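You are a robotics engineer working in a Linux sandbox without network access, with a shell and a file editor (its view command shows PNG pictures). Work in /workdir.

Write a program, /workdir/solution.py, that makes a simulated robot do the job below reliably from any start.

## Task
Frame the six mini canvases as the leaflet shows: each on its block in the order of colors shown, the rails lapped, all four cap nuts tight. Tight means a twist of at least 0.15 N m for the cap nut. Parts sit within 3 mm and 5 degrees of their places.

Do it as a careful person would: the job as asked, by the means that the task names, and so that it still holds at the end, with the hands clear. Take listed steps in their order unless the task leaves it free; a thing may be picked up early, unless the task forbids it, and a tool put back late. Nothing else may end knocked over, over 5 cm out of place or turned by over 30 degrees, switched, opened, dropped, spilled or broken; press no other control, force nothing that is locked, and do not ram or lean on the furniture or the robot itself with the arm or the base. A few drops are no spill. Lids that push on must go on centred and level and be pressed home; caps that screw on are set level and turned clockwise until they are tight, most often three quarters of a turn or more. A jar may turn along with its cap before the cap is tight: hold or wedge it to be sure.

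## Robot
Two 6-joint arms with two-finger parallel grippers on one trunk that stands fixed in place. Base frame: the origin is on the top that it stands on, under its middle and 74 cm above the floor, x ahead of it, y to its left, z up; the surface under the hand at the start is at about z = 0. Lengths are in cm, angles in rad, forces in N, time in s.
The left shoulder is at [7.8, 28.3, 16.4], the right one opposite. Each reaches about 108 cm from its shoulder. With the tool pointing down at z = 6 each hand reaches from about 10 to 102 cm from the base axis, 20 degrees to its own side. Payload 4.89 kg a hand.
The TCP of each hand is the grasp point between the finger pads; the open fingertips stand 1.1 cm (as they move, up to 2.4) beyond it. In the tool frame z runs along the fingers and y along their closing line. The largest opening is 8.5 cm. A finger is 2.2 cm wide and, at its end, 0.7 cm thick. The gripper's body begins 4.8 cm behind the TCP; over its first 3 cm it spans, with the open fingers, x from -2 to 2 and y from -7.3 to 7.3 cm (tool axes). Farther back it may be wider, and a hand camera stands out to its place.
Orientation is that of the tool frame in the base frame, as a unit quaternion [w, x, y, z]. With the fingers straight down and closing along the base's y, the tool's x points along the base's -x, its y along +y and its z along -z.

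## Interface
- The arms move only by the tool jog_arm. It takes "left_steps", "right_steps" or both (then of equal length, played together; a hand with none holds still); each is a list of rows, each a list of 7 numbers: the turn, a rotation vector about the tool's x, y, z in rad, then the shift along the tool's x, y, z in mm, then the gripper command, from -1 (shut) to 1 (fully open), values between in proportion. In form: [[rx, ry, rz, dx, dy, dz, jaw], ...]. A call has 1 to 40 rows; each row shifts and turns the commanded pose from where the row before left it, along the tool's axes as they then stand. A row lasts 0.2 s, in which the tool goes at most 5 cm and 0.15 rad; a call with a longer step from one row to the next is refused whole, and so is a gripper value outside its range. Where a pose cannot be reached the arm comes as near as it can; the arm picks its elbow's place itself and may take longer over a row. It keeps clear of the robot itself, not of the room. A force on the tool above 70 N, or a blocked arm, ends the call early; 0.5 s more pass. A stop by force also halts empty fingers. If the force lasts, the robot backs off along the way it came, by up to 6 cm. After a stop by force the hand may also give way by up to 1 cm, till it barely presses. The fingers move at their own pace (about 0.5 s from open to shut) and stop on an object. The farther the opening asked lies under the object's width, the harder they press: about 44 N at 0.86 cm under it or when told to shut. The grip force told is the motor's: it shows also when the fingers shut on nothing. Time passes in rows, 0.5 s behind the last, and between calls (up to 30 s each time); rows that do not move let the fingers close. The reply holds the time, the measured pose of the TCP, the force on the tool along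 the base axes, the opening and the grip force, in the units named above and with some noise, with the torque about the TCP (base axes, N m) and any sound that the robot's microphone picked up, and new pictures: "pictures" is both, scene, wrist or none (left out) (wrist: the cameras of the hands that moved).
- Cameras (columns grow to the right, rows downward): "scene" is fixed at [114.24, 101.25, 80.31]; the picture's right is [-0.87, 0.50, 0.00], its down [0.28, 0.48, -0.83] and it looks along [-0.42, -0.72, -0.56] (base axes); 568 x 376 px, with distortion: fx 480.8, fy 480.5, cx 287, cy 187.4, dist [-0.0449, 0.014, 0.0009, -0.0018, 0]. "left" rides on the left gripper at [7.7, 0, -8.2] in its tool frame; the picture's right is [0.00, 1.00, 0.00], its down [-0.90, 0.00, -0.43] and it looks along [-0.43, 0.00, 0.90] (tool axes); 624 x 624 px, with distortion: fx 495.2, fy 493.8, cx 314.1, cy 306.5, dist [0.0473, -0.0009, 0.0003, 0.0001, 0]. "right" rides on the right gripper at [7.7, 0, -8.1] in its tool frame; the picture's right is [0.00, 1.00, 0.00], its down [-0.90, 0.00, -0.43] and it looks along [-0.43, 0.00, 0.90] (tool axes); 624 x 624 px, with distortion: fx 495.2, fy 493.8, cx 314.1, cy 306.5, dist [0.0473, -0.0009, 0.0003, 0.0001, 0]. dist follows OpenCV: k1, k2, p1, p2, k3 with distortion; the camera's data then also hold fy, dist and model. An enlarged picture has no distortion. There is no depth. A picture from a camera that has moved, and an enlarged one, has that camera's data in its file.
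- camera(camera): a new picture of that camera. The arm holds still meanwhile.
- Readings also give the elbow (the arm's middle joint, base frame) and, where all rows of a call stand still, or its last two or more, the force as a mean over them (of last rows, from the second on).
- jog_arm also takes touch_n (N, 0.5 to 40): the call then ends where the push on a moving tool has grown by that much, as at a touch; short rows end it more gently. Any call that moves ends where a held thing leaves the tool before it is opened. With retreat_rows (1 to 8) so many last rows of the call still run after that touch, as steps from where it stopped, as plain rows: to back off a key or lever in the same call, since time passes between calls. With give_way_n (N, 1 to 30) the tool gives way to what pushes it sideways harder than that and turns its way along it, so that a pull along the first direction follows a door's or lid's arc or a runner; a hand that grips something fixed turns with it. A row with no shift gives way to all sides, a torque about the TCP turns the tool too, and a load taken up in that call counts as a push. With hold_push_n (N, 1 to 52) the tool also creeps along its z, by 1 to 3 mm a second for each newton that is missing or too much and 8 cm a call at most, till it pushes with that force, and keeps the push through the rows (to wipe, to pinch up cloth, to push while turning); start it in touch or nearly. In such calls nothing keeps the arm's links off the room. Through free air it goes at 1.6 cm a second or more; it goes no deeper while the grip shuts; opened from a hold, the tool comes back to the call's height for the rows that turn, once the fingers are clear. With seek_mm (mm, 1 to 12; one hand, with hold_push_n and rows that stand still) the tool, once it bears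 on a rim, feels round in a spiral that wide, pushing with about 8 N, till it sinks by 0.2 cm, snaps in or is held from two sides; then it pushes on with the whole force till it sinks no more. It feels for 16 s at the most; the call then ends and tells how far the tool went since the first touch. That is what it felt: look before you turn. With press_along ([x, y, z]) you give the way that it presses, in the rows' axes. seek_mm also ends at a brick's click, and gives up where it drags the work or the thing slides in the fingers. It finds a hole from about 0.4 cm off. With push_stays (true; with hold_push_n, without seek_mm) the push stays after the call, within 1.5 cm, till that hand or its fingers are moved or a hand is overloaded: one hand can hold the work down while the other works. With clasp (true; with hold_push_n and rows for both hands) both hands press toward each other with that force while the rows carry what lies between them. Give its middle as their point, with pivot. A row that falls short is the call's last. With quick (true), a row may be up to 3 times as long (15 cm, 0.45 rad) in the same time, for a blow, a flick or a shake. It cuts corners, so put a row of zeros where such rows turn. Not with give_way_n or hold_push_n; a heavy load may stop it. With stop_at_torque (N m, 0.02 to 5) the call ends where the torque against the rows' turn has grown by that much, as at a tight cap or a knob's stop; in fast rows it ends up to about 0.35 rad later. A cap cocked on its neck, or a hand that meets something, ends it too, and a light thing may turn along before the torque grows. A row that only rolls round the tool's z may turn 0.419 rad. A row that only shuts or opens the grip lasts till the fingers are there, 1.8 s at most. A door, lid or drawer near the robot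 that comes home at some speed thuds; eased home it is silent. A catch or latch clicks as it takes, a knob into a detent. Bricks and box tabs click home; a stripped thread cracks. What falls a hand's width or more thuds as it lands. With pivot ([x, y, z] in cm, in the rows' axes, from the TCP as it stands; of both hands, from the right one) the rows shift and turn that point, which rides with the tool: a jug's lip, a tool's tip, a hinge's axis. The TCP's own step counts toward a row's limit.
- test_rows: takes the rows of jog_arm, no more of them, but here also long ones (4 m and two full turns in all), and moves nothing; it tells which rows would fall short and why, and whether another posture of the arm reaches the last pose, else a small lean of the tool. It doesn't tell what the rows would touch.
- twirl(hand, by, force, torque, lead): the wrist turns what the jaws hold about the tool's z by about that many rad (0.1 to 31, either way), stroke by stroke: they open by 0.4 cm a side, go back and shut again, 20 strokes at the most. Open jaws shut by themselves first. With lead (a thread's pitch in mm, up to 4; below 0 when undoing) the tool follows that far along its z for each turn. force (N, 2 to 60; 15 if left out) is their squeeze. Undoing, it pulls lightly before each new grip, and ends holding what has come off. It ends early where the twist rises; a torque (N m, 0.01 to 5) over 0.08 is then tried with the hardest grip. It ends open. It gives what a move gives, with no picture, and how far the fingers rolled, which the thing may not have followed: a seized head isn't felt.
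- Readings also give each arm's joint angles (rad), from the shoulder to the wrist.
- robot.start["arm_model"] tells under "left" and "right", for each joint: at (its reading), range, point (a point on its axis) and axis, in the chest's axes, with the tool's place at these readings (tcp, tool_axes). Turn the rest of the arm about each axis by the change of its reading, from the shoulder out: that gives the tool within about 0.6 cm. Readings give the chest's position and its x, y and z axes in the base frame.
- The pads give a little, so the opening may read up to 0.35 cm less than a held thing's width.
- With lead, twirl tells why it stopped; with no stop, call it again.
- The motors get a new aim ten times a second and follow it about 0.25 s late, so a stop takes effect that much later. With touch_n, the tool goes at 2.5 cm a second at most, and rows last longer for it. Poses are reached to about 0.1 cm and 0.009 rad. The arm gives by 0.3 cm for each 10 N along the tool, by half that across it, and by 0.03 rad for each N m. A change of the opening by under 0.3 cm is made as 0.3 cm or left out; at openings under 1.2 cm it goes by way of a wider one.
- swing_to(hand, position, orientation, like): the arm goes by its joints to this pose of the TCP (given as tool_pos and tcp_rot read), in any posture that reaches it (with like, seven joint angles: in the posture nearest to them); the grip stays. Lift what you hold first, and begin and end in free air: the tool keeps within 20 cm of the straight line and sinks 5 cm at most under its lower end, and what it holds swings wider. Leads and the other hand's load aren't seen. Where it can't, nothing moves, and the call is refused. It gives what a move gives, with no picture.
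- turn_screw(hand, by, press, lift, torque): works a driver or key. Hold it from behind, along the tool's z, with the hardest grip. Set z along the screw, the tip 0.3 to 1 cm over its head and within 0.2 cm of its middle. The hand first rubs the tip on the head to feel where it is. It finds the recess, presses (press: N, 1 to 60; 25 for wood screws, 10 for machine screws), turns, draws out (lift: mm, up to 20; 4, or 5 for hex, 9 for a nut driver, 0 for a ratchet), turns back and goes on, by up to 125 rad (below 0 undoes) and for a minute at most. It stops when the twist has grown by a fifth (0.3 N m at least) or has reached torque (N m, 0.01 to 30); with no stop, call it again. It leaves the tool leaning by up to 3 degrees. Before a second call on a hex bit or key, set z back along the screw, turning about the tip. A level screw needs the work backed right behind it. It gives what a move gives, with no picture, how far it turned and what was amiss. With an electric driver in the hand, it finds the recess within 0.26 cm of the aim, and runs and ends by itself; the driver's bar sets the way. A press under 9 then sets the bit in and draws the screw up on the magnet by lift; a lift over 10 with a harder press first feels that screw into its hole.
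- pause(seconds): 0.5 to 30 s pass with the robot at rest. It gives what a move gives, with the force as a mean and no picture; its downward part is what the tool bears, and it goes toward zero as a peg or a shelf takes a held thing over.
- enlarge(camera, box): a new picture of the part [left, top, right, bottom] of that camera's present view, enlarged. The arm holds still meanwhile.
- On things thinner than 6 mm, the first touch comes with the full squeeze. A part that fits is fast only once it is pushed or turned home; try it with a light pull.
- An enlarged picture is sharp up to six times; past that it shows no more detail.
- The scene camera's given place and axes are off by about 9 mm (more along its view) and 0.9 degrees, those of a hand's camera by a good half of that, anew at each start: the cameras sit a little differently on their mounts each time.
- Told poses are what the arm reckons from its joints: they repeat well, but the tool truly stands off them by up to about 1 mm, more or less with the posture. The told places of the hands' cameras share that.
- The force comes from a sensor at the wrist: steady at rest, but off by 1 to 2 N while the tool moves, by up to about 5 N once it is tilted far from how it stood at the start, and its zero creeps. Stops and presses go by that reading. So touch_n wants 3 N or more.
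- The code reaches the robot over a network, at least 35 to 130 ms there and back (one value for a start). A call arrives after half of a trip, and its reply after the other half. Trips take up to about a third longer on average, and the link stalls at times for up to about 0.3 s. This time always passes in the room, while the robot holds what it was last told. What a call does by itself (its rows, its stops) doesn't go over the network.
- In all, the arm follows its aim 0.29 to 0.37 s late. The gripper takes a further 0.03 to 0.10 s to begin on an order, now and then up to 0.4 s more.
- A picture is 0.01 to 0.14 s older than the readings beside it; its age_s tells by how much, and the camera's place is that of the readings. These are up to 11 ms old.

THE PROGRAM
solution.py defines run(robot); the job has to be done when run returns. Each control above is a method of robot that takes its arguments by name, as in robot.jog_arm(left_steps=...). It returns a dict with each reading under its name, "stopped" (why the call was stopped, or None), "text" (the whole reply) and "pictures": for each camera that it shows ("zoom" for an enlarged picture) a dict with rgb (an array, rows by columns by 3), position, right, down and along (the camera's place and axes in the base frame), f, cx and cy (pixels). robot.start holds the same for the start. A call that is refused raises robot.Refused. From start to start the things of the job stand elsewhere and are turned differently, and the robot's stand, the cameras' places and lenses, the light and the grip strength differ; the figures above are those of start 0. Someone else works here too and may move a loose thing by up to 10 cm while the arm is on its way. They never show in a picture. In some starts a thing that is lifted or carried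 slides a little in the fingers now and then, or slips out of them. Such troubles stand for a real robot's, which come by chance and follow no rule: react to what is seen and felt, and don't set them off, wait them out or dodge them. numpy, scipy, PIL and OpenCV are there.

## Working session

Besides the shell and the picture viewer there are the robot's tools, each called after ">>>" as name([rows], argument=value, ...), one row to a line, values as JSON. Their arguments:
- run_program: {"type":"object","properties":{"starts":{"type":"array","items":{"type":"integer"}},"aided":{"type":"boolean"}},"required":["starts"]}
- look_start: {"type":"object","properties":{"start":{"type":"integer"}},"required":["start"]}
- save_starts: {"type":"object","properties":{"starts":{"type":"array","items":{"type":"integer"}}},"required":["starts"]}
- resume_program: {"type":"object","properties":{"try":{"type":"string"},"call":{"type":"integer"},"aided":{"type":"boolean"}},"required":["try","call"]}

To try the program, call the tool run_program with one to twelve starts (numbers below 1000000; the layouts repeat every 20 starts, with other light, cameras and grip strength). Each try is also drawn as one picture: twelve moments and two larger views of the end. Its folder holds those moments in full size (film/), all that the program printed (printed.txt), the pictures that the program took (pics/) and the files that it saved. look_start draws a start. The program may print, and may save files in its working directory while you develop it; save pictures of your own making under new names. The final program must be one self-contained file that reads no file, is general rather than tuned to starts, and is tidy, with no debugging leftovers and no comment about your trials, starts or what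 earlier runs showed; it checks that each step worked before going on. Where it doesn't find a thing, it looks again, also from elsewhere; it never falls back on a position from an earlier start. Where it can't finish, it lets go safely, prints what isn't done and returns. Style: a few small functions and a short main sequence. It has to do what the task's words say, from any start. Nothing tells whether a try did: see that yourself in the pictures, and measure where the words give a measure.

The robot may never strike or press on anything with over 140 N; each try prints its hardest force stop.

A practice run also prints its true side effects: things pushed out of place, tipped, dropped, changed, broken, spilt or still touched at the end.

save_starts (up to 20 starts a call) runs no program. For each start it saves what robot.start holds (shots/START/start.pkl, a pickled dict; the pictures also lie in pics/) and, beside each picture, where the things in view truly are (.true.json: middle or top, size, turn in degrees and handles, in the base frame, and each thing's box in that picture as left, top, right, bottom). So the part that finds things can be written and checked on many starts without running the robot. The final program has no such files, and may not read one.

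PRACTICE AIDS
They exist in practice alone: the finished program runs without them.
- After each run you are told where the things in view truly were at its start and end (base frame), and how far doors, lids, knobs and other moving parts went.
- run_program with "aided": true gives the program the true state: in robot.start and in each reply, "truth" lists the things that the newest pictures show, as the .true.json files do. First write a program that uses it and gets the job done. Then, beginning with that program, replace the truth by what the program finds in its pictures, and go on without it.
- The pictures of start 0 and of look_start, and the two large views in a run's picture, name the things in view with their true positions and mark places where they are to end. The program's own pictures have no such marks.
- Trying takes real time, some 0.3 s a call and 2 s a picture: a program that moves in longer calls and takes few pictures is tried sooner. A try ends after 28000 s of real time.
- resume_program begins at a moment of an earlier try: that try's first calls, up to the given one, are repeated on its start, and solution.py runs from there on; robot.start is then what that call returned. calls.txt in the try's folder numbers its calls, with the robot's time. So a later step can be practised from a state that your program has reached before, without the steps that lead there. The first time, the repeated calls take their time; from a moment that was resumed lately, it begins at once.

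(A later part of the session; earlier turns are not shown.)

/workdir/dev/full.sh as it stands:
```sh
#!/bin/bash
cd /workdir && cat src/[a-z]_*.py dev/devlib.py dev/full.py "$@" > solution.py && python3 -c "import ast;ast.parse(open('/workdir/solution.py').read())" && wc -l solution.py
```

```bash
cd /workdir && cat src/e_plan.py src/f_bench.py
```

```text
# ---------------------------------------------------------------- choosing how to hold a part

@dataclass(frozen=True)
class Handling:
    """How one kind of part is held, set in and set down."""
    spins: int  # ways to turn the grip about the part's upright axis
    twins: int  # turns about that axis that leave the part as it was
    offsets: tuple  # where the grip may lie from the part's middle, toward the camera
    tips: tuple  # how far the fingertips may stay above the part's underside
    entry: float  # how high over its seat the part first meets the frame
    sight: tuple  # where the tool waits, from its final pose, to see both the part and its seat
    releases: tuple  # leans in degrees from which the part, let go, falls upright or a quarter turn short of it


# A rail is held near one end, so that the camera sees that end and its stud.
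HANDLING = {CANVAS: Handling(4, 2, (0, -1.3, 1.3), (0.3,), 0.9, (-5, 0, -4.6), (0,)),
            LONG_RAIL: Handling(2, 2, (STUD_X - 6, STUD_X - 4.5), (1.0, 1.5), 2.9, (0, 3.5, -4.6), (0, 36, 123)),
            SHORT_RAIL: Handling(2, 2, (STUD_Y - 6, STUD_Y - 4.5), (1.0, 1.5), 1.9, (0, 3.5, -4.6), (0, 36, 123)),
            NUT: Handling(24, 24, (0, -0.5, 0.5), (0.3,), 0.9, (-3, 0, -3.4), (0, 22.5, 34, 45, 112))}
HOVER = 6.0
LEAFLET_ROOM = 0.8
OUT_OF_REACH = 50


@dataclass
class Grip:
    """A way to take a part: by which hand, with the tool at `hold` in the part's frame."""
    hand: Hand
    part: Thing
    hold: np.ndarray
    width: float
    opening: float
    cost: float

    @property
    def tool(self):
        return self.part.pose @ self.hold


def room(boxes, things):
    """How far the boxes stay from the things, up to 1 cm."""
    corners = corners_of(boxes)
    points = np.concatenate([thing.points() for thing in things])
    points = points[((points > corners.min(0) - 1) & (points < corners.max(0) + 1)).all(1)]
    return min(distance_to_boxes(points, boxes).min(initial=1.0), distance_to_boxes(corners, boxes_of(things)).min())


def lowest(pose, boxes):
    return corners_of(placed(pose, boxes))[:, 2].min()


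def holds(part):
    """Tool poses in the part's frame that put the pads flat on it, with its width there and a cost."""
    shape, handling = part.shape, HANDLING[part.shape]
    faces = [turn(x=k * PI / 2) for k in range(4 if shape in RAILS else 1)]
    floor = part.points()[:, 2].min()
    for face, spin, tilt in product(faces, range(handling.spins), range(-8, 8) if shape is NUT else (-1, 0, 1)):
        square = face @ turn(z=2 * PI * spin / handling.spins) @ DOWN
        tilted = turn(y=tilt * PI / 8)
        tool = part.pose @ square @ tilted
        if tool[2, 2] > -0.66 or (shape is NUT and tilt and abs(tool[2, 1]) > 0.1):
            continue
        width, depth = (shape.size[0], shape.size[2]) if shape is NUT else np.abs(square[:3, 1:3]).T @ shape.size
        for offset, tips in product(handling.offsets[:1 if shape is NUT and tilt else None], handling.tips):
            bite = depth / 2 - tips - 1.1 * abs(tilted[0, 2]) * (shape is not NUT)
            hold = square @ shift(offset) @ tilted @ shift(z=bite - tip_reach(width))
            sunk = max(floor + 0.22 - lowest(part.pose @ hold, finger_boxes(width)), 0)
            cost = 4 * (1 + tool[2, 2]) + 0.8 * (width > 6) + 2 * sunk + (offset != handling.offsets[0]) + (tips != handling.tips[0])
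            yield hold @ shift(z=sunk / tool[2, 2]), width, cost + 0.8 * (shape is not NUT and tilt != 0)


def reach_cost(hand, tools, leaflet):
    """What speaks against these tool poses: a long reach, a wound-up wrist, the leaflet or the other hand in the way."""
    clear = np.minimum(*(hand.arm.clearance(tools @ shift(z=-back), leaflet.boxes()) for back in (0, HOVER + 2)))
    far = np.linalg.norm(tools[:, :3, 3] - hand.arm.base, axis=1)
    cost = 0.01 * far + 0.2 * np.abs(hand.arm.roll(tools)) + np.where(clear < LEAFLET_ROOM, 3 - 0.6 * clear, 0)
    return cost + OUT_OF_REACH * (hand.sign * tools[:, 1, 3] < -25)


def grips(part, hands, others, leaflet):
    """All the ways to take the part that leave room for the fingers."""
    found = []
    for hold, width, cost in holds(part):
        tool = part.pose @ hold
        if lowest(tool, gripper_boxes(width)[-2:]) < TRAY_TOP + 0.5:
            continue
        for play in (1.1, 0.5):
            spare = room(placed(tool, gripper_boxes(width + play)), others)
            if spare > 0.3:
                break
        for hand in hands:
            total = cost + (play < 1) + 8 * max(0.3 - spare, 0) + reach_cost(hand, tool[None], leaflet)[0]
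            if spare > -0.1 and total < OUT_OF_REACH:
                found.append(Grip(hand, part, hold, width, width + play, total))
    return found


def best_move(options, goals_for, others, leaflet):
    """The best pair of a grip and a pose to bring its part to, or None; goals_for(grip) lists (pose, cost)."""
    moves = []
    for grip in sorted(options, key=lambda grip: grip.cost):
        goals = goals_for(grip)
        if goals:
            tools = np.array([goal for goal, _ in goals]) @ grip.hold
            costs = grip.cost + reach_cost(grip.hand, tools, leaflet) + [cost for _, cost in goals]
            costs += 0.15 * np.abs(grip.hand.arm.roll(tools) - grip.hand.arm.roll(grip.tool))
            moves += [(cost, grip, goal) for cost, (goal, _) in zip(costs, goals) if cost < OUT_OF_REACH]
        if len(moves) > 3000:
            break
    for _, grip, goal in sorted(moves, key=lambda move: move[0])[:1000]:
        if room(placed(goal @ grip.hold, gripper_boxes(grip.width + 0.5)), others(grip.part)) > -0.1:
            return grip, goal
    return None


def seat_goals(grip, seat):
    """The part's poses in its seat, if this grip can bring it there."""
    shape = grip.part.shape
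    if grip.hold[2, 2] > (-0.99 if shape is NUT else -0.9):
        return []
    twins = HANDLING[shape].twins
    return [(seat @ turn(z=2 * PI * k / twins), 0.0) for k in range(twins)]


def resting_goals(grip, spots):
    """Poses on these spots in which to let the part go, so that it ends more nearly upright than it was."""
    shape, goals = grip.part.shape, []
    axis = np.array([1.0, 0, 0]) if shape in RAILS else grip.hold[:3, 1]
    headings = [turn(z=yaw) for yaw in np.linspace(0, 2 * PI, 12 if shape is NUT else 2, endpoint=False)]
    for angle in {side * np.radians(release) for release in HANDLING[shape].releases for side in (-1, 1)}:
        attitude = turn(*angle * axis)
        attitude[2, 3] = -carry(attitude, shape.points)[:, 2].min()
        tool = attitude @ grip.hold
        steep = tool[2, 2] < (-0.5 if shape in RAILS else -0.66)
        if abs(angle) <= max(lean(grip.part.pose) - 0.3, 0) and steep and lowest(tool, gripper_boxes(grip.width + 0.3)) > 0:
            goals += [(spot @ way @ attitude, 4 * abs(angle) + 4 * (1 + tool[2, 2]) + cost) for spot, cost in spots for way in headings]
    return goals


def free_spots(part, homes, others):
    """The places where larger or like parts lay flat and that are now bare, with a cost that favours the inner ones."""
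    homes = [home for home in homes if (home.shape in RAILS) == (part.shape in RAILS) and home.shape is not NUT]
    middle = np.mean([home.pose[:3, 3] for home in homes], axis=0)
    spots = [flat(*home.pose[:2, 3], home.points()[:, 2].min(), heading(home.pose)) for home in homes
             if abs(np.sin(2 * lean(home.pose))) < 0.1 and room(home.boxes(0.3), others) > 0]
    return [(spot, 0.1 * np.linalg.norm(spot[:2, 3] - middle[:2]) - spot[2, 3]) for spot in spots]


# ---------------------------------------------------------------- the work bench

class Unfinished(Exception):
    """The job cannot be carried on."""


def aimed(point, distance, yaw=0.0, pitch=0.0):
    """The tool pose whose camera looks at the point from this far."""
    facing = turn(z=yaw) @ DOWN @ turn(y=pitch)
    return shift(*point) @ facing @ shift(*-carry(CAMERA_IN_TOOL, [0, 0, distance]))


class Bench:
    """The two hands, and all that is known of the things on the table.

    Parts to do and seated parts are given in the backboard's frame.
    """

    def __init__(self, robot):
        self.right, self.left = self.hands = Hand(robot, "right"), Hand(robot, "left")
        self.board = self.leaflet = self.leaflet_home = None
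        self.to_do, self.seated, self.loose, self.homes = [], [], [], []
        self.surveys, self.tried = 0, []

    def fixed(self):
        return [self.board, *riding(self.board.pose, self.seated)]

    def others(self, part):
        return [*self.fixed(), *(other for other in self.loose if other is not part)]

    def clearance(self, hand, poses):
        """How far the arm and its load stay from the leaflet at these tool poses."""
        if not self.leaflet:
            return np.inf
        load = corners_of(hand.grip.part.shape.boxes_at(inv(hand.grip.hold))) if hand.grip else np.zeros((1, 3))
        load_room = distance_to_boxes(np.concatenate([carry(pose, load) for pose in poses]), self.leaflet.boxes())
        return min(hand.arm.clearance(np.array(poses), self.leaflet.boxes()).min(), load_room.min())

    def go(self, hand, target):
        """Take a hand to a pose above the work, by a higher way if the arm would brush the leaflet."""
        ways = [[shift(z=rise) @ hand.pose, shift(z=rise) @ target] for rise in (0, 8, 16)]
        way = max(ways, key=lambda way: min(self.clearance(hand, hand.arm.line(*way)), LEAFLET_ROOM))
        hand.move(*([] if way is ways[0] else way), target)

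    def park(self, hand):
        rest = flat(42, hand.sign * 44, 32) @ DOWN
        if gap(hand.pose, rest) > 1:
            hand.move(shift(z=max(14 - hand.pose[2, 3], 0)) @ hand.pose)
            self.go(hand, rest)

    def travel(self, hand, target):
        self.park(self.left if hand is self.right else self.right)
        self.go(hand, target)

    def look(self, hand, pose):
        self.travel(hand, pose)
        return hand.look()

    def look_round(self, hand, poses):
        """Views from those of the poses that the arm can take up."""
        return [self.look(hand, pose) for pose in poses if self.clearance(hand, [pose]) > LEAFLET_ROOM]

    def look_closely(self, hand, tool):
        """Two near views of what lies under this tool pose; the hand ends hovering over it."""
        side = np.sign(tool[:3, 1] @ (hand.arm.base - tool[:3, 3]))
        return [self.look(hand, tool @ shift(0, 5 * side, -HOVER - 4)), self.look(hand, tool @ shift(z=-HOVER))]

    def follow_board(self, views, covering):
        """Take up any slight shift of the backboard: by the whole frame first, then by its own edges."""
        frame = fit(Thing("frame", frame_shape(self.seated), self.board.pose), views, (0.5, 0.5, 0, 0, 0, 0.02), [covering], tries=3)
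        if frame.score < 0.45:
            raise Setback("the backboard is not where it was")
        others = [covering, *riding(frame.pose, self.seated)]
        self.board = fit(self.board.at(frame.pose), views, (0.08, 0.08, 0, 0, 0, 0.003), others, tries=0)


# ---------------------------------------------------------------- the leaflet

def view_leaflet(bench):
    """Find the leaflet, from more places if need be; gives the views."""
    views = []
    for point, distance, yaw in (((23, 3, 13), 52, 2.5), ((23, -8, 13), 50, 2.7), ((23, 12, 13), 48, 2.3)):
        views.append(bench.look(bench.right, aimed(point, distance, yaw, -0.45)))
        bench.leaflet = find_leaflet(views)
        if bench.leaflet.score > 0.7:
            return views
    raise Unfinished("the leaflet cannot be seen")


def leaflet_hold(bench, goal):
    """The left hand's hold on the leaflet's top edge: near its middle, but with the wrist beside the trunk."""
    def awkwardness(hold):
        tools = np.array([bench.leaflet.pose, goal]) @ hold
        return 10 * max(-2 - tools[:, 1, 3].min(), 0) + abs(hold[0, 3]) + 2 * np.abs(bench.left.arm.roll(tools)).max()

    edge = shift(0, LEAFLET_HEIGHT / 2 - 0.6, -0.15) @ turn(x=PI / 2)
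    return min((shift(along) @ edge @ turn(z=flip) for along in range(-14, 15) for flip in (0, PI)), key=awkwardness)


def move_leaflet(bench, goal):
    """Take the leaflet by its top edge and stand it at this pose."""
    hand = bench.left
    for _ in range(3):
        hold = leaflet_hold(bench, goal)
        tool = bench.leaflet.pose @ hold
        hand.open_to(FULL_OPENING)
        bench.travel(hand, shift(10, 0, 8) @ tool)
        hand.move(shift(z=5) @ tool, shift(z=2.5) @ tool)
        if not hand.feel(tool):
            hand.open_to(0)
            hand.glide(shift(z=0.6) @ tool, step=0.5)
            hand.glide(shift(z=0.6) @ goal @ hold, step=1.5)
            hand.glide(shift(z=-0.6) @ hand.pose, step=0.4, touch_n=4)
            hand.open_to(FULL_OPENING)
        hand.glide(shift(z=5) @ hand.pose, step=2)
        hand.glide(shift(10, 0, 3) @ hand.pose)
        view_leaflet(bench)
        if gap(bench.leaflet.pose, goal) < 1.5:
            return
    raise Setback("the leaflet does not come along")


def leaflet_places(bench):
    """Where the leaflet may stand, between the trunk and the work."""
    def front(pose):
        return carry(pose, LEAFLET.points)[:, 0].max()

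    places = [leaflet_at(x, y, yaw) for x in np.arange(19, 26.1, 1.75) for y in range(-6, 7, 2) for yaw in (-0.2, -0.1, 0, 0.1, 0.2)]
    return [place for place in places if front(place) < max(front(bench.leaflet_home), 33)
            and room(LEAFLET.boxes_at(place, 2), bench.others(None)) > 0]


def make_room(bench, hand, poses, later=()):
    """Stand the leaflet aside if the arm would brush it at one of these poses; best so that the later ones are free too."""
    def merit(place):
        spare = hand.arm.clearance(np.array([*poses, *later]), LEAFLET.boxes_at(place))
        return (min(*spare[:len(poses)], 2.0) + 0.3 * np.clip(spare[len(poses):], -2, 1.5).sum()
                - 0.05 * gap(place, bench.leaflet.pose) - swing(place, bench.leaflet.pose))

    if bench.clearance(hand, poses) < LEAFLET_ROOM:
        move_leaflet(bench, max(leaflet_places(bench), key=merit, default=bench.leaflet.pose))
    if bench.clearance(hand, poses) < 0:
        raise Setback("the leaflet is in the arm's way")


# ---------------------------------------------------------------- looking over the table

def view_table(bench):
    """Views of the whole table, from other places each time."""
    ahead, aside, height = ((0, 0, 28), (4, 5, 23), (-3, 9, 32))[bench.surveys % 3]
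    bench.surveys += 1
    views = []
    for hand in bench.hands:
        hand.open_to(FULL_OPENING)
        places = [(46, 3), (58, 5), (46, 20), (58, 22), (58, 38), (46, 38)]
        views += bench.look_round(hand, [flat(x + ahead, hand.sign * (y + aside), height) @ DOWN for x, y in places])
    return views


def view_backboard(bench):
    """Find the backboard; gives the views."""
    for _ in range(3):
        views = view_table(bench)
        board = find_backboard(views, bench.seated, heading(bench.board.pose) if bench.board else PI / 2)
        if board and board.score > 0.3:
            bench.board = board
            return views
    raise Unfinished("the backboard cannot be seen")


def learn_camera(bench, hand):
    """Calibrate a hand's camera on the bare backboard."""
    for _ in range(3):
        middle = bench.board.pose[:3, 3] + [0, 0, 2]
        poses = [aimed(middle + [dx, dy, 0], distance, yaw) for dx, dy, distance, yaw in
                 ((-2, -7, 32, 0), (0, 0, 21, -1.4), (0, 0, 30, -1.4), (-2, 7, 32, 0), (0, 0, 30, 1.4), (0, 0, 21, 1.4))]
        make_room(bench, hand, poses)
        bench.board, misfit = calibrate(hand.camera, bench.look_round(hand, poses), bench.board)
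        if misfit < 0.8:
            return
        view_backboard(bench)
    raise Unfinished(f"the {hand.side} camera cannot be calibrated")


def survey(bench, views=None):
    """Find the parts that are still to go in, looking again while some are missing."""
    for _ in range(3):
        views = views or view_backboard(bench)
        bench.loose = find_parts(views, riding(bench.board.pose, bench.to_do), bench.fixed())
        if len(bench.loose) == len(bench.to_do):
            return
        views = None
```

```bash
cd /workdir && cat src/g_work.py src/z_main.py; cat dev/full.py dev/devlib.py
```

```text
# ---------------------------------------------------------------- handling the parts

IN_HAND = (0.5, 0.1, 0.3, 0.01, 0.08, 0.015)
SLID_IN_HAND = (1.3, 0.1, 0.5, 0.01, 0.25, 0.015)
THREAD_PITCH_MM = 1.0
NUT_TORQUE = 0.24


def reach(bench, grip):
    """Look closely at the part and bring the open fingers round it; False if it lies otherwise than was planned for."""
    hand, planned = grip.hand, grip.part
    hand.open_to(grip.opening)
    grip.part = locate(planned, bench.look_closely(hand, grip.tool), bench.others(planned), tries=8)
    if grip.part.score < SURE:
        raise Setback(f"the {planned.name} is not where it was")
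    bench.loose[bench.loose.index(planned)] = grip.part
    if gap(grip.part.pose, planned.pose) > 0.5 or swing(grip.part.pose, planned.pose) > 0.15:
        bench.tried.pop()
        return False
    hand.settle(grip.tool @ shift(z=-2.5))
    if hand.feel(grip.tool) and gap(hand.pose, grip.tool) > 0.25:
        back_off(hand, grip.opening)
        raise Setback(f"the fingers met something beside the {planned.name}")
    return True


def lift(bench, grip):
    hand = grip.hand
    hand.open_to(grip.width - 0.9)
    if abs(hand.opening - grip.width + 0.1) > 0.35:
        back_off(hand, grip.opening)
        raise Setback(f"the fingers missed the {grip.part.name}")
    bench.loose.remove(grip.part)
    hand.grip, grip.hold = grip, inv(grip.part.pose) @ hand.pose
    hand.move(shift(z=HOVER + 0.5) @ hand.pose, step=2)


def back_off(hand, opening):
    """Open the fingers, draw them out along their length and rise."""
    hand.open_to(opening)
    hand.grip = None
    hand.glide(hand.pose @ shift(z=-2.5), step=1.5)
    hand.move(shift(z=HOVER - 2) @ hand.pose, step=2)


def set_down(bench, grip, pose):
    """Leave the held part on the table at this pose, by touch."""
    hand, tool = grip.hand, pose @ grip.hold
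    hand.move(shift(z=max(tool[2, 3] + HOVER - hand.pose[2, 3], 0)) @ hand.pose, step=2)
    bench.travel(hand, shift(z=HOVER + 1) @ tool)
    hand.feel(shift(z=-0.4) @ tool)
    back_off(hand, grip.width + 0.5)


def line_up(bench, grip, seat):
    """See the held part and its seat in one picture; gives the part's pose when seated."""
    hand, part = grip.hand, grip.part
    tool = bench.board.pose @ seat @ grip.hold
    inward = np.sign(tool[:3, 1] @ (bench.board.pose - tool)[:3, 3])
    sight = np.array(HANDLING[part.shape].sight) * [1, inward, -1]
    views = [bench.look(hand, shift(*tool[:2, :2] @ sight[:2], sight[2]) @ tool)]
    held = part.at(hand.pose @ inv(grip.hold), 0.0)
    for spread in (IN_HAND, SLID_IN_HAND):
        if held.score < 0.85:
            held = best([held, fit(held, views, spread, axes=hand.pose[:3, :3])])
    if held.score < SURE or not hand.holds_something() or swing(inv(held.pose) @ hand.pose, grip.hold) > 0.4:
        raise Setback(f"the {part.name} has slipped in the fingers")
    grip.hold = inv(held.pose) @ hand.pose
    bench.follow_board(views, held)
    goal = bench.board.pose @ seat
    if part.shape is NUT:
        stud = fit(Thing("stud", STUD, flat(*goal[:2, 3], 0)), views, (0.1, 0.1, 0, 0, 0, 0), [held, *bench.fixed()[1:]])
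        goal[:2, 3] = (stud if stud.score > SURE else part.at(goal)).pose[:2, 3]
    return goal


def lower(bench, grip, seat):
    """Bring the held part down into its seat, or a nut onto its stud; gives the seat's pose."""
    hand, shape = grip.hand, grip.part.shape

    def sink_to(height, force=4.0):
        return hand.feel(shift(z=tool[2, 3] + height - hand.pose[2, 3]) @ hand.pose, force)

    for _ in range(3):
        goal = line_up(bench, grip, seat)
        tool = goal @ grip.hold
        above = shift(z=HANDLING[shape].entry + 0.5) @ tool
        hand.move(shift(z=1) @ above)
        hand.settle(above, carry(inv(grip.hold), ends_of(shape)))
        if shape not in RAILS:
            sink_to(-0.4)
        elif not sink_to(1.35):
            # The laps only mesh with the rails pushed outward on their studs.
            outward = np.sign(tool[:3, 1] @ (tool - bench.board.pose)[:3, 3])
            hand.move(hand.pose @ shift(y=0.17 * outward) @ turn(z=-0.008 * outward), step=0.1)
            sink_to(-0.4, 9.0)
        if hand.holds_something() and hand.pose[2, 3] < tool[2, 3] + (0.8 if shape is NUT else 0.45):
            return goal
        hand.move(shift(z=1) @ above, step=1)
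    raise Setback(f"the {grip.part.name} does not go in")


def tighten(grip, goal):
    """Centre the open fingers on a nut that sits on its stud, and turn it till it is tight."""
    hand = grip.hand
    hand.open_to(grip.width + 1.1)
    hand.grip = None
    height = (hand.pose @ inv(grip.hold))[2, 3] + tip_reach(grip.width) - 0.35
    hand.settle(flat(*goal[:2, 3], height, heading(hand.pose) + PI) @ DOWN)
    stopped = None
    for _ in range(4):
        stopped = stopped or hand.twirl(by=25, force=15, torque=NUT_TORQUE, lead=THREAD_PITCH_MM)
    if "torque asked for" not in (stopped or ""):
        back_off(hand, grip.width + 1.1)
        raise Setback(f"the cap nut has not come tight ({stopped})")


def ends_of(shape):
    return np.array([[-1, 0, 0], [1, 0, 0]]) * shape.size[0] / 2 * (shape is not NUT)


def sits(part, seat, leeway=0.3):
    """Whether the part is in this seat, or at most `leeway` above it."""
    off = carry(inv(seat) @ part.pose, ends_of(part.shape))
    return lean(part.pose) < 0.087 and (np.abs(np.abs(off) - np.abs(ends_of(part.shape))) < [0.3, 0.3, leeway]).all()


def check(bench, hand, step, tool):
    """See that the part stayed in its seat when let go; gives it as it sits."""
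    views = bench.look_closely(hand, tool)
    bench.follow_board(views, step.at(bench.board.pose @ step.pose))
    seat = bench.board.pose @ step.pose
    part = locate(step.at(seat), views, bench.fixed()[1:])
    if part.score < LIKELY or not sits(part, seat):
        raise Setback(f"the {step.name} does not sit right")
    return part


# ---------------------------------------------------------------- the job

def steps_for(colours):
    """The leaflet's steps in their order, each as the part in its seat."""
    return [*(Thing(f"canvas on block {n}", CANVAS, flat(*BLOCKS[k], CANVAS_SEAT, PI / 2), colour=colours[k])
              for n, k in enumerate((2, 1, 0, 5, 4, 3), 1)),
            *(Thing(f"long rail {n}", LONG_RAIL, flat(0, y, 2.4)) for n, y in enumerate((STUD_Y, -STUD_Y), 1)),
            *(Thing(f"short rail {n}", SHORT_RAIL, flat(x, 0, 2.4, PI / 2)) for n, x in enumerate((STUD_X, -STUD_X), 1)),
            *(Thing(f"cap nut {n}", NUT, flat(x, y, 4.1)) for n, (x, y) in enumerate(STUDS, 1))]


def parts_for(bench, step):
    """The loose parts that would do for this step; canvases are paired with the blocks by hue."""
    parts = [part for part in bench.loose if part.shape is step.shape]
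    if step.shape is not CANVAS or not parts:
        return parts
    steps = [other for other in bench.to_do if other.shape is CANVAS]
    wanted, seen = (np.array([complex(*thing.colour[:2]) for thing in things]) for things in (steps, parts))
    apart = np.abs(np.angle(wanted[:, None] * seen.conj()))
    return [parts[j] for i, j in zip(*linear_sum_assignment(apart ** 2)) if steps[i] is step and apart[i, j] < 0.6]


def prepare_move(bench, parts, goals_for):
    """The best way to bring one of the parts to one of its goals, with the leaflet out of the arm's way; or None."""
    options = [grip for part in parts for grip in grips(part, bench.hands, bench.others(part), bench.leaflet)]
    for grip, (hand, tool) in product(options, bench.tried):
        grip.cost += 1.5 * (grip.hand is hand and gap(grip.tool, tool) < 1 and swing(grip.tool, tool) < 0.6)
    move = best_move(options, goals_for, bench.others, bench.leaflet)
    if move:
        grip, goal = move
        poses = [grip.tool, goal @ grip.hold]
        if grip.part.shape is NUT and lean(poses[1]) > 3:
            poses += [poses[1] @ turn(z=roll - grip.hand.arm.roll(poses[1])) for roll in np.linspace(-2.9, 2.9, 13)]
        alike = [thing for thing in bench.loose + riding(bench.board.pose, bench.to_do) if thing.shape is grip.part.shape]
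        bench.tried.append((grip.hand, grip.tool))
        make_room(bench, grip.hand, poses, [shift(z=2) @ shift(*thing.pose[:3, 3]) @ DOWN for thing in alike])
    return move


def rearrange(bench, parts):
    """Set one of the parts down on a free spot, or else its nearest neighbour, so that it can be taken better."""
    neighbours = sorted((other for other in bench.loose if other not in parts), key=lambda other: room(other.boxes(), parts))
    for part in [*parts, *neighbours[:2]]:
        spots = free_spots(part, bench.homes, bench.others(part if lean(part.pose) > 0.6 else None))
        move = prepare_move(bench, [part], lambda grip: resting_goals(grip, spots))
        if move:
            grip, goal = move
            if reach(bench, grip):
                lift(bench, grip)
                set_down(bench, grip, goal)
                floor = carry(goal, part.shape.points)[:, 2].min()
                bench.loose.append(part.at(flat(*goal[:2, 3], floor + part.shape.size[2] / 2, heading(goal) * (part.shape is not NUT))))
            return
    raise Setback(f"the fingers find no hold on the {parts[0].name}")


def advance(bench, step):
    """Make one move toward a step; gives the seated part if the step is done."""
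    seat, parts = bench.board.pose @ step.pose, parts_for(bench, step)
    if not parts:
        raise Setback(f"the {step.name} is not to be seen")
    there = [part for part in parts if sits(part, seat, 1.0 if step.shape is NUT else 0.3)]
    if there and step.shape is not NUT:
        bench.loose.remove(there[0])
        return there[0]
    move = prepare_move(bench, there or parts, lambda grip: seat_goals(grip, seat))
    if not move:
        rearrange(bench, parts)
        return None
    grip, goal = move
    if not reach(bench, grip):
        return None
    if there:
        bench.loose.remove(grip.part)
        goal = grip.part.pose
    else:
        lift(bench, grip)
        goal = lower(bench, grip, inv(bench.board.pose) @ goal)
    tool = goal @ grip.hold
    if step.shape is NUT:
        tighten(grip, goal)
    back_off(grip.hand, grip.width + (1.1 if step.shape is NUT else 0.5))
    return check(bench, grip.hand, step, tool)


def empty_hands(bench):
    """Put back what a hand still holds, or else set it down gently where it is."""
    for hand in bench.hands:
        if hand.grip and hand.holds_something():
            try:
                set_down(bench, hand.grip, hand.grip.part.pose)
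            except Setback:
                hand.glide(shift(z=-hand.pose[2, 3]) @ hand.pose, step=0.4, touch_n=4)
        if hand.grip or hand.pose[2, 3] < 7:
            back_off(hand, hand.opening + 0.5)


def install(bench, step):
    """Carry a step through; after a setback, look over the table and try again."""
    setbacks, upset, bench.tried = 0, False, []
    for _ in range(14):
        try:
            if upset:
                empty_hands(bench)
                survey(bench)
                upset = False
            part = advance(bench, step)
            if part:
                bench.to_do.remove(step)
                bench.seated += riding(inv(bench.board.pose), [part])
                return
        except Setback as setback:
            print(f"At the {step.name}: {setback}.")
            setbacks, upset = setbacks + 1, True
            if setbacks == 6:
                break
    raise Unfinished(f"the {step.name} could not be put in")


def prepare(bench):
    """Read the leaflet, calibrate the cameras and find the parts."""
    leaflet_views = view_leaflet(bench)
    bench.leaflet_home = bench.leaflet.pose
    views = view_backboard(bench)
    for hand in bench.hands:
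        learn_camera(bench, hand)
    leaflet = find_leaflet(leaflet_views)
    if bench.leaflet.pose is bench.leaflet_home:
        bench.leaflet = leaflet
    bench.leaflet_home = leaflet.pose
    bench.to_do = steps_for(read_plan(leaflet, leaflet_views))
    survey(bench, views)
    bench.homes = list(bench.loose)


def tidy_up(bench):
    """Let go, stand the leaflet back in its place and take the hands away."""
    empty_hands(bench)
    if bench.leaflet_home is not None and bench.leaflet.pose is not bench.leaflet_home:
        move_leaflet(bench, bench.leaflet_home)
    for hand in bench.hands:
        bench.park(hand)


def run(robot):
    bench = Bench(robot)
    try:
        prepare(bench)
        while bench.to_do:
            install(bench, bench.to_do[0])
    except (Unfinished, Setback, robot.Refused) as trouble:
        print(f"Stopped: {trouble}. Not done: {', '.join(step.name for step in bench.to_do) or 'the whole frame'}.")
    try:
        tidy_up(bench)
    except (Unfinished, Setback, robot.Refused) as trouble:
        print(f"Could not tidy up: {trouble}.")


DEPTH = [0]
CLOCK = [0.0]
def brief(x):
    if isinstance(x, Thing): return f'<{x.name} {ps(x.pose)} {x.score:.2f}>'
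    if isinstance(x, Grip): return f'<grip {x.hand.side} c{x.cost:.1f} o{x.opening:.1f} {brief(x.part)} hold {ps(x.hold)}>'
    if isinstance(x, Hand): return x.side
    if isinstance(x, View): return f'v{x.index}'
    if isinstance(x, np.ndarray): return ps(x) if x.shape == (4, 4) else ''
    if isinstance(x, (list, tuple)): return '(' + ' '.join(filter(None, map(brief, x[:16]))) + ')'
    if isinstance(x, (float, np.floating)): return f'{x:.2f}'
    if isinstance(x, (bool, np.bool_, int, str)) or x is None: return str(x)
    return ''
FITS = []
QUIET = [0]
def spy(owner, name, args=slice(None), quiet=False, enter=False):
    f = owner[name] if isinstance(owner, dict) else getattr(owner, name)
    def g(*a, **k):
        show = not QUIET[0]
        if enter and show: log('  ' * DEPTH[0] + f'{CLOCK[0]:.0f}s > {name}', brief(a[args]))
        DEPTH[0] += 1; QUIET[0] += quiet
        try: r = f(*a, **k)
        finally: DEPTH[0] -= 1; QUIET[0] -= quiet
        if show and not (enter and r is None): log('  ' * DEPTH[0] + name, '' if enter else brief(a[args]), '=', brief(r))
        if show and name in ('fit', 'locate'): FITS.append((name, r.name, r.pose, r.score, [v.index for v in a[1]]))
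        return r
    if isinstance(owner, dict): owner[name] = g
    else: setattr(owner, name, g)
G = globals()
spy(G, 'fit', slice(0, 2)); spy(G, 'locate', slice(0, 2), quiet=True)
for n in ('find_backboard', 'find_leaflet', 'find_parts', 'calibrate'): spy(G, n, slice(0, 0), quiet=True)
spy(G, 'best_move', slice(0, 0))
for n in ('install', 'move_leaflet', 'survey', 'rearrange', 'set_down', 'lift', 'lower', 'tighten', 'check', 'tidy_up', 'empty_hands'):
    spy(G, n, slice(1, 2) if n in ('install', 'move_leaflet') else slice(0, 0), enter=True)
_read2 = Hand.read
def read(self, reply):
    CLOCK[0] = reply['time']
    if reply['stopped']: log('  ' * DEPTH[0] + 'STOP', self.side, reply['stopped'], reply[self.side + '_wrist_force'], reply[self.side + '_ft_torque'])
    if reply.get('sound') or 'sound' in reply.get('text', ''): log('  ' * DEPTH[0] + 'SOUND', [l for l in reply['text'].split('\n') if 'sound' in l])
    return _read2(self, reply)
Hand.read = read
_feel, _settle, _open, _twirl = Hand.feel, Hand.settle, Hand.open_to, Hand.twirl
def feel(self, target, force=4.0):
    r = _feel(self, target, force); log('  ' * DEPTH[0] + 'feel', r, ps(self.pose), 'off', (self.pose - target)[:3, 3], 'F', self.reply[self.side + '_wrist_force'], 'w', self.opening); return r
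def settle(self, target, *a):
    t = CLOCK[0]; _settle(self, target, *a); log('  ' * DEPTH[0] + f'settle {CLOCK[0] - t:.0f}s', (self.pose - target)[:3, 3], rotvec(inv(target) @ self.pose))
def open_to(self, w):
    _open(self, w)
    if w < 8: log('  ' * DEPTH[0] + f'open {w:.2f} -> {self.opening:.2f} F', self.reply[self.side + '_gripper_force'])
def twirl(self, **k):
    z = self.pose[2, 3]; r = _twirl(self, **k)
    log('  ' * DEPTH[0] + 'twirl', f'dz {self.pose[2, 3] - z:.2f}', ps(self.pose), 'w', self.opening, {k: v for k, v in self.reply.items() if k not in self.robot.start and k != 'truth'}, self.reply['text'][:160].replace('\n', ' ; ')); return r
Hand.feel, Hand.settle, Hand.open_to, Hand.twirl = feel, settle, open_to, twirl
def print(*a):
    builtins.print(*a); log('!!!', *a)
BENCH = []
_init = Bench.__init__
def init(self, robot): _init(self, robot); BENCH.append(self)
Bench.__init__ = init
_run = run
def run(robot):
    t0 = time.process_time()
    try: _run(robot)
    except Exception:
        log(traceback.format_exc()); builtins.print(traceback.format_exc()[-600:])
    b = BENCH[-1]
    log(f'END {CLOCK[0]:.0f}s cpu {time.process_time() - t0:.0f}s views {len(VIEWS)} to do {len(b.to_do)} board', brief(b.board))
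    save(fits=FITS, cams={h.side: (h.camera.offset, h.camera.cast) for h in b.hands}, board=b.board and b.board.pose)


import builtins, pickle, time, traceback
np.set_printoptions(precision=3, suppress=True, linewidth=170)
LOG = open('log.txt', 'w')
def log(*a): builtins.print(*a, file=LOG, flush=True)
def ps(T): return f'[{T[0,3]:.2f} {T[1,3]:.2f} {T[2,3]:.2f} | {np.degrees(heading(T)):.2f} z {T[0,2]:.3f} {T[1,2]:.3f} {T[2,2]:.2f}]'
def err(A, B):
    D = inv(B) @ A
    return f'{D[:3,3]} {rotvec(D)}'
VIEWS = []
_look = Hand.look
def look(self):
    cam = self.robot.camera
    def spy(**k):
        r = cam(**k); VIEWS.append((self.side, TAG[0], None, None, self.opening, r['pictures'][self.side], r.get('truth'))); return r
    class P: camera = staticmethod(spy)
    robot, self.robot = self.robot, P
    try: v = _look(self)
    finally: self.robot = robot
    VIEWS[-1] = (*VIEWS[-1][:2], self.pose[:3, 3].copy(), self.pose[:3, :3].copy(), *VIEWS[-1][4:])
    v.index = len(VIEWS) - 1
    return v
TAG = ['']
Hand.look = look
_read = Hand.read
def read(self, reply):
    self.reply = reply
    return _read(self, reply)
Hand.read = read
def save(**k): pickle.dump(dict(pics=VIEWS, **k), open('data.pkl', 'wb'))
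```

```bash
cd /workdir && dev/full.sh && df -h . | tail -1 && du -sh runs
```

```text
1545 solution.py
/dev/vda        252G  5.9G   76G   8% /
4.4G	runs
```

>>> run_program(starts=[62,65,67,68,69])

```text
start 62: the program ran to its end; ended at 1341 s after 459 calls; force stops 0; side effects: none; picture: runs/024_start62/film.png
truly, at the start (base frame, cm): frame backboard middle [58.5, 0.1, 2.2], turned 77.0 degrees; long rail middle [54.6, -40.0, 1.9], turned -180.0 degrees; short rail middle [57.7, -33.1, 1.9], turned -179.0 degrees; long rail middle [56.6, -27.3, 1.9], turned -179.0 degrees; short rail middle [57.5, -21.5, 1.9], turned -179.0 degrees; purple mini canvas middle [44.5, 31.0, 1.5], turned 90.0 degrees; pink mini canvas middle [55.5, 39.5, 1.5], turned 90.0 degrees; orange mini canvas middle [45.7, 20.7, 1.5], turned -178.0 degrees; yellow mini canvas middle [55.5, 22.5, 1.5], turned 90.0 degrees; teal mini canvas middle [46.6, 38.8, 1.5], turned -80.0 degrees; blue mini canvas middle [56.9, 30.8, 1.5], turned -176.0 degrees; cap nut middle [66.1, 17.1, 1.0], turned -5.0 degrees; cap nut middle [64.5, 28.1, 1.6], turned 90.0 degrees; cap nut middle [62.1, 20.9, 1.6], turned 164.0 degrees; cap nut middle [63.8, 38.1, 1.6], turned -153.0 degrees; parts board middle [52.5, 31.0, 0.5], turned 90.0 degrees
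truly, at the end (base frame, cm): frame backboard middle [58.2, 0.2, 2.2], turned 78.0 degrees; long rail middle [68.2, -2.0, 2.4], turned -102.0 degrees; short rail middle [55.6, -12.1, 2.4], turned 167.0 degrees; long rail middle [48.2, 2.5, 2.4], turned -102.0 degrees; short rail middle [60.9, 12.6, 2.4], turned 168.0 degrees; purple mini canvas middle [52.6, -5.7, 2.6], turned 77.0 degrees; pink mini canvas middle [54.1, 1.1, 2.6], turned 78.0 degrees; orange mini canvas middle [55.6, 7.9, 2.6], turned -102.0 degrees; yellow mini canvas middle [60.8, -7.6, 2.6], turned 77.0 degrees; teal mini canvas middle [62.3, -0.7, 2.6], turned -102.0 degrees; blue mini canvas middle [63.8, 6.1, 2.6], turned 78.0 degrees; cap nut middle [50.9, 14.7, 4.1], turned 148.0 degrees; cap nut middle [45.5, -10.0, 4.1], turned 38.0 degrees; cap nut middle [70.9, 10.3, 4.1], turned 116.0 degrees; cap nut middle [65.5, -14.3, 4.1], turned 144.0 degrees; paint-stained t-shirt middle [29.0, -53.5, 5.4], its own corners (two of the hem, then the upper outer ends) [[26.9, -62.9, 0.2], [27.3, -59.2, 0.1], [36.8, -63.4, 2.1], [30.6, -63.0, 0.2]], the middle of its top edge [28.9, -48.6, 9.9], 12% lying open

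start 65: the program ran to its end; ended at 1688 s after 588 calls; force stops 0; side effects: none; picture: runs/024_start65/film.png
truly, at the start (base frame, cm): frame backboard middle [53.9, -4.0, 2.2], turned 1.0 degrees; long rail middle [54.2, -39.0, 1.9], turned 176.0 degrees; short rail middle [55.6, -33.2, 1.9], turned 176.0 degrees; long rail middle [59.5, -27.5, 1.9], turned 170.0 degrees; short rail middle [56.5, -21.7, 1.9], turned 176.0 degrees; purple mini canvas middle [49.5, 31.0, 1.5], turned 90.0 degrees; pink mini canvas middle [60.5, 39.5, 1.5], turned 90.0 degrees; orange mini canvas middle [50.7, 22.2, 1.5], turned 106.0 degrees; yellow mini canvas middle [60.5, 22.5, 1.5], turned 90.0 degrees; teal mini canvas middle [49.5, 39.5, 1.5], turned 90.0 degrees; blue mini canvas middle [60.5, 31.0, 1.5], turned 90.0 degrees; cap nut middle [74.5, 18.2, 1.0], turned 58.0 degrees; cap nut middle [74.8, 27.2, 1.0], turned 83.0 degrees; cap nut middle [67.2, 26.8, 1.6], turned 76.0 degrees; cap nut middle [67.2, 41.0, 1.6], turned -144.0 degrees; parts board middle [57.5, 31.0, 0.5], turned 90.0 degrees
truly, at the end (base frame, cm): frame backboard middle [53.6, -3.8, 2.2], turned 0.0 degrees; long rail middle [53.6, 6.3, 2.4], turned -180.0 degrees; short rail middle [66.3, -3.8, 2.4], turned -90.0 degrees; long rail middle [53.7, -14.1, 2.4], turned -180.0 degrees; short rail middle [41.0, -4.0, 2.4], turned -90.0 degrees; purple mini canvas middle [46.6, 0.3, 2.6], turned 0.0 degrees; pink mini canvas middle [53.6, 0.3, 2.6], turned 0.0 degrees; orange mini canvas middle [60.5, 0.4, 2.6], turned 1.0 degrees; yellow mini canvas middle [46.7, -8.0, 2.6], turned 0.0 degrees; teal mini canvas middle [53.7, -8.1, 2.6], turned 0.0 degrees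; blue mini canvas middle [60.6, -8.0, 2.6], turned 0.0 degrees; cap nut middle [66.3, -14.0, 4.1], turned -9.0 degrees; cap nut middle [66.1, 6.4, 4.1], turned 73.0 degrees; cap nut middle [40.9, 6.3, 4.1], turned 42.0 degrees; cap nut middle [41.1, -14.1, 4.1], turned 125.0 degrees; paint-stained t-shirt middle [34.0, -53.5, 5.4], its own corners (two of the hem, then the upper outer ends) [[31.9, -62.9, 0.2], [32.3, -59.2, 0.1], [41.8, -63.4, 2.1], [35.6, -63.0, 0.2]], the middle of its top edge [33.9, -48.6, 9.9], 12% lying open
At the cap nut 1: the cap nut has not come tight (None).
At the cap nut 3: the arm stopped in row 9 (left hand): the held thing left the tool; the commanded pose is now the measured one.

start 67: the program ran to its end; ended at 1311 s after 451 calls; force stops 0; side effects: none; picture: runs/024_start67/film.png
truly, at the start (base frame, cm): frame backboard middle [65.9, 3.9, 2.2], turned -91.0 degrees; long rail middle [58.7, -34.7, 1.9], turned -175.0 degrees; short rail middle [58.7, -26.2, 1.9], turned -179.0 degrees; long rail middle [59.8, -20.4, 1.9], turned 10.0 degrees; short rail middle [58.5, -14.6, 1.9], turned -179.0 degrees; purple mini canvas middle [49.5, 36.0, 1.5], turned 90.0 degrees; pink mini canvas middle [63.1, 44.9, 1.5], turned -97.0 degrees; orange mini canvas middle [49.5, 24.4, 1.5], turned 147.0 degrees; yellow mini canvas middle [60.5, 27.5, 1.5], turned 90.0 degrees; teal mini canvas middle [50.8, 46.3, 1.5], turned 47.0 degrees; blue mini canvas middle [60.5, 36.0, 1.5], turned 90.0 degrees; cap nut middle [72.9, 28.0, 1.6], turned 69.0 degrees; cap nut middle [69.5, 33.1, 1.6], turned 90.0 degrees; cap nut middle [71.5, 40.5, 1.6], turned -114.0 degrees; cap nut middle [69.5, 44.7, 1.6],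 turned 90.0 degrees; parts board middle [57.6, -23.3, 0.5], turned 91.0 degrees
truly, at the end (base frame, cm): frame backboard middle [65.6, 3.9, 2.2], turned -91.0 degrees; long rail middle [55.3, 4.1, 2.4], turned -91.0 degrees; short rail middle [65.8, 16.6, 2.4], turned 179.0 degrees; long rail middle [75.9, 3.8, 2.4], turned 89.0 degrees; short rail middle [65.4, -8.7, 2.4], turned 179.0 degrees; purple mini canvas middle [61.3, -3.1, 2.6], turned 89.0 degrees; pink mini canvas middle [61.4, 4.0, 2.6], turned -91.0 degrees; orange mini canvas middle [61.5, 10.9, 2.6], turned 90.0 degrees; yellow mini canvas middle [69.7, -3.2, 2.6], turned 89.0 degrees; teal mini canvas middle [69.8, 3.9, 2.6], turned 89.0 degrees; blue mini canvas middle [69.9, 10.8, 2.6], turned 90.0 degrees; cap nut middle [55.6, 16.6, 4.1], turned 45.0 degrees; cap nut middle [76.0, 16.4, 4.1], turned 52.0 degrees; cap nut middle [55.2, -8.5, 4.1], turned 134.0 degrees; cap nut middle [75.6, -8.8, 4.1], turned 15.0 degrees; paint-stained t-shirt middle [34.0, -48.5, 5.4], its own corners (two of the hem, then the upper outer ends) [[31.9, -57.9, 0.2], [32.3, -54.2, 0.1], [41.8, -58.4, 2.1], [35.6, -58.0, 0.2]], the middle of its top edge [33.9, -43.6, 9.9], 12% lying open

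start 68: the program ran to its end; ended at 1421 s after 471 calls; force stops 0; side effects: none; picture: runs/024_start68/film.png
truly, at the start (base frame, cm): frame backboard middle [55.7, -0.2, 2.2], turned 89.0 degrees; long rail middle [52.1, -39.2, 1.9], turned -179.0 degrees; short rail middle [53.0, -33.4, 1.9], turned -179.0 degrees; long rail middle [56.0, -24.4, 1.9], turned -179.0 degrees; short rail middle [59.9, -19.6, 1.9], turned 2.0 degrees; purple mini canvas middle [44.5, 31.0, 1.5], turned 90.0 degrees; pink mini canvas middle [55.5, 39.5, 1.5], turned 90.0 degrees; orange mini canvas middle [44.5, 22.5, 1.5], turned 90.0 degrees; yellow mini canvas middle [58.4, 20.6, 1.5], turned 170.0 degrees; teal mini canvas middle [44.5, 39.5, 1.5], turned 90.0 degrees; blue mini canvas middle [54.7, 31.5, 1.5], turned 55.0 degrees; cap nut middle [67.2, 18.0, 1.1], turned 137.0 degrees; cap nut middle [63.4, 30.0, 1.6], turned 145.0 degrees; cap nut middle [64.5, 33.9, 1.6], turned 90.0 degrees; cap nut middle [64.4, 41.9, 1.6], turned 135.0 degrees; parts board middle [52.0, -30.5, 0.5], turned 91.0 degrees
truly, at the end (base frame, cm): frame backboard middle [55.4, -0.2, 2.2], turned 89.0 degrees; long rail middle [65.7, -0.3, 2.4], turned -91.0 degrees; short rail middle [55.7, 12.5, 2.4], turned 179.0 degrees; long rail middle [45.1, 0.0, 2.4], turned 89.0 degrees; short rail middle [55.4, -12.8, 2.4], turned -1.0 degrees; purple mini canvas middle [51.2, -7.2, 2.6], turned 89.0 degrees; pink mini canvas middle [51.2, -0.2, 2.6], turned 89.0 degrees; orange mini canvas middle [51.4, 6.9, 2.6], turned 89.0 degrees; yellow mini canvas middle [59.5, -7.2, 2.6], turned 89.0 degrees; teal mini canvas middle [59.7, -0.2, 2.6], turned 89.0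 degrees; blue mini canvas middle [59.8, 6.8, 2.6], turned 89.0 degrees; cap nut middle [45.4, 12.5, 4.1], turned -159.0 degrees; cap nut middle [65.8, 12.3, 4.1], turned 109.0 degrees; cap nut middle [45.1, -12.7, 4.1], turned 24.0 degrees; cap nut middle [65.5, -12.9, 4.1], turned 60.0 degrees; paint-stained t-shirt middle [29.0, -53.5, 5.4], its own corners (two of the hem, then the upper outer ends) [[26.9, -62.9, 0.2], [27.3, -59.2, 0.1], [36.8, -63.4, 2.1], [30.6, -63.0, 0.2]], the middle of its top edge [28.9, -48.6, 9.9], 12% lying open

start 69: the program ran to its end; ended at 1378 s after 518 calls; force stops 0; side effects: none; picture: runs/024_start69/film.png
truly, at the start (base frame, cm): frame backboard middle [59.2, 1.0, 2.2], turned 17.0 degrees; long rail middle [56.0, -39.7, 1.9], turned 171.0 degrees; short rail middle [57.9, -34.1, 1.9], turned 171.0 degrees; long rail middle [57.8, -28.2, 1.9], turned 171.0 degrees; short rail middle [59.7, -22.7, 1.9], turned 171.0 degrees; purple mini canvas middle [49.5, 31.0, 1.5], turned 90.0 degrees; pink mini canvas middle [60.5, 39.5, 1.5], turned 90.0 degrees; orange mini canvas middle [49.5, 22.5, 1.5], turned 90.0 degrees; yellow mini canvas middle [64.6, 21.7, 1.5], turned -16.0 degrees; teal mini canvas middle [49.5, 39.5, 1.5], turned 90.0 degrees; blue mini canvas middle [60.5, 31.0, 1.5], turned 90.0 degrees; cap nut middle [71.8, 19.7, 1.6], turned 170.0 degrees; cap nut middle [71.5, 32.8, 1.6], turned -52.0 degrees; cap nut middle [74.9, 38.3, 1.0], turned -94.0 degrees; cap nut middle [69.5, 39.7, 1.6], turned 90.0 degrees; parts board middle [57.4, -31.1, 0.5], turned 81.0 degrees
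truly, at the end (base frame, cm): frame backboard middle [59.0, 1.1, 2.2], turned 17.0 degrees; long rail middle [56.1, 11.0, 2.4], turned -163.0 degrees; short rail middle [71.1, 4.8, 2.4], turned -73.0 degrees; long rail middle [62.1, -8.7, 2.4], turned -163.0 degrees; short rail middle [47.0, -2.6, 2.4], turned -74.0 degrees; purple mini canvas middle [51.1, 3.0, 2.6], turned 17.0 degrees; pink mini canvas middle [57.8, 5.1, 2.6], turned 17.0 degrees; orange mini canvas middle [64.5, 7.2, 2.6], turned 17.0 degrees; yellow mini canvas middle [53.6, -5.0, 2.6], turned 17.0 degrees; teal mini canvas middle [60.3, -2.9, 2.6], turned 17.0 degrees; blue mini canvas middle [67.0, -0.8, 2.6], turned 17.0 degrees; cap nut middle [74.0, -5.0, 4.1], turned 129.0 degrees; cap nut middle [44.0, 7.2, 4.1], turned -88.0 degrees; cap nut middle [68.1, 14.5, 4.1], turned -113.0 degrees; cap nut middle [49.9, -12.4, 4.1], turned 11.0 degrees; paint-stained t-shirt middle [34.0, -53.5, 5.4], its own corners (two of the hem, then the upper outer ends) [[31.9, -62.9, 0.2], [32.3, -59.2, 0.1], [41.8, -63.4, 2.1], [35.6, -63.0, 0.2]], the middle of its top edge [33.9, -48.6, 9.9], 12% lying open
At the canvas on block 5: the fingers met something beside the canvas.
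```

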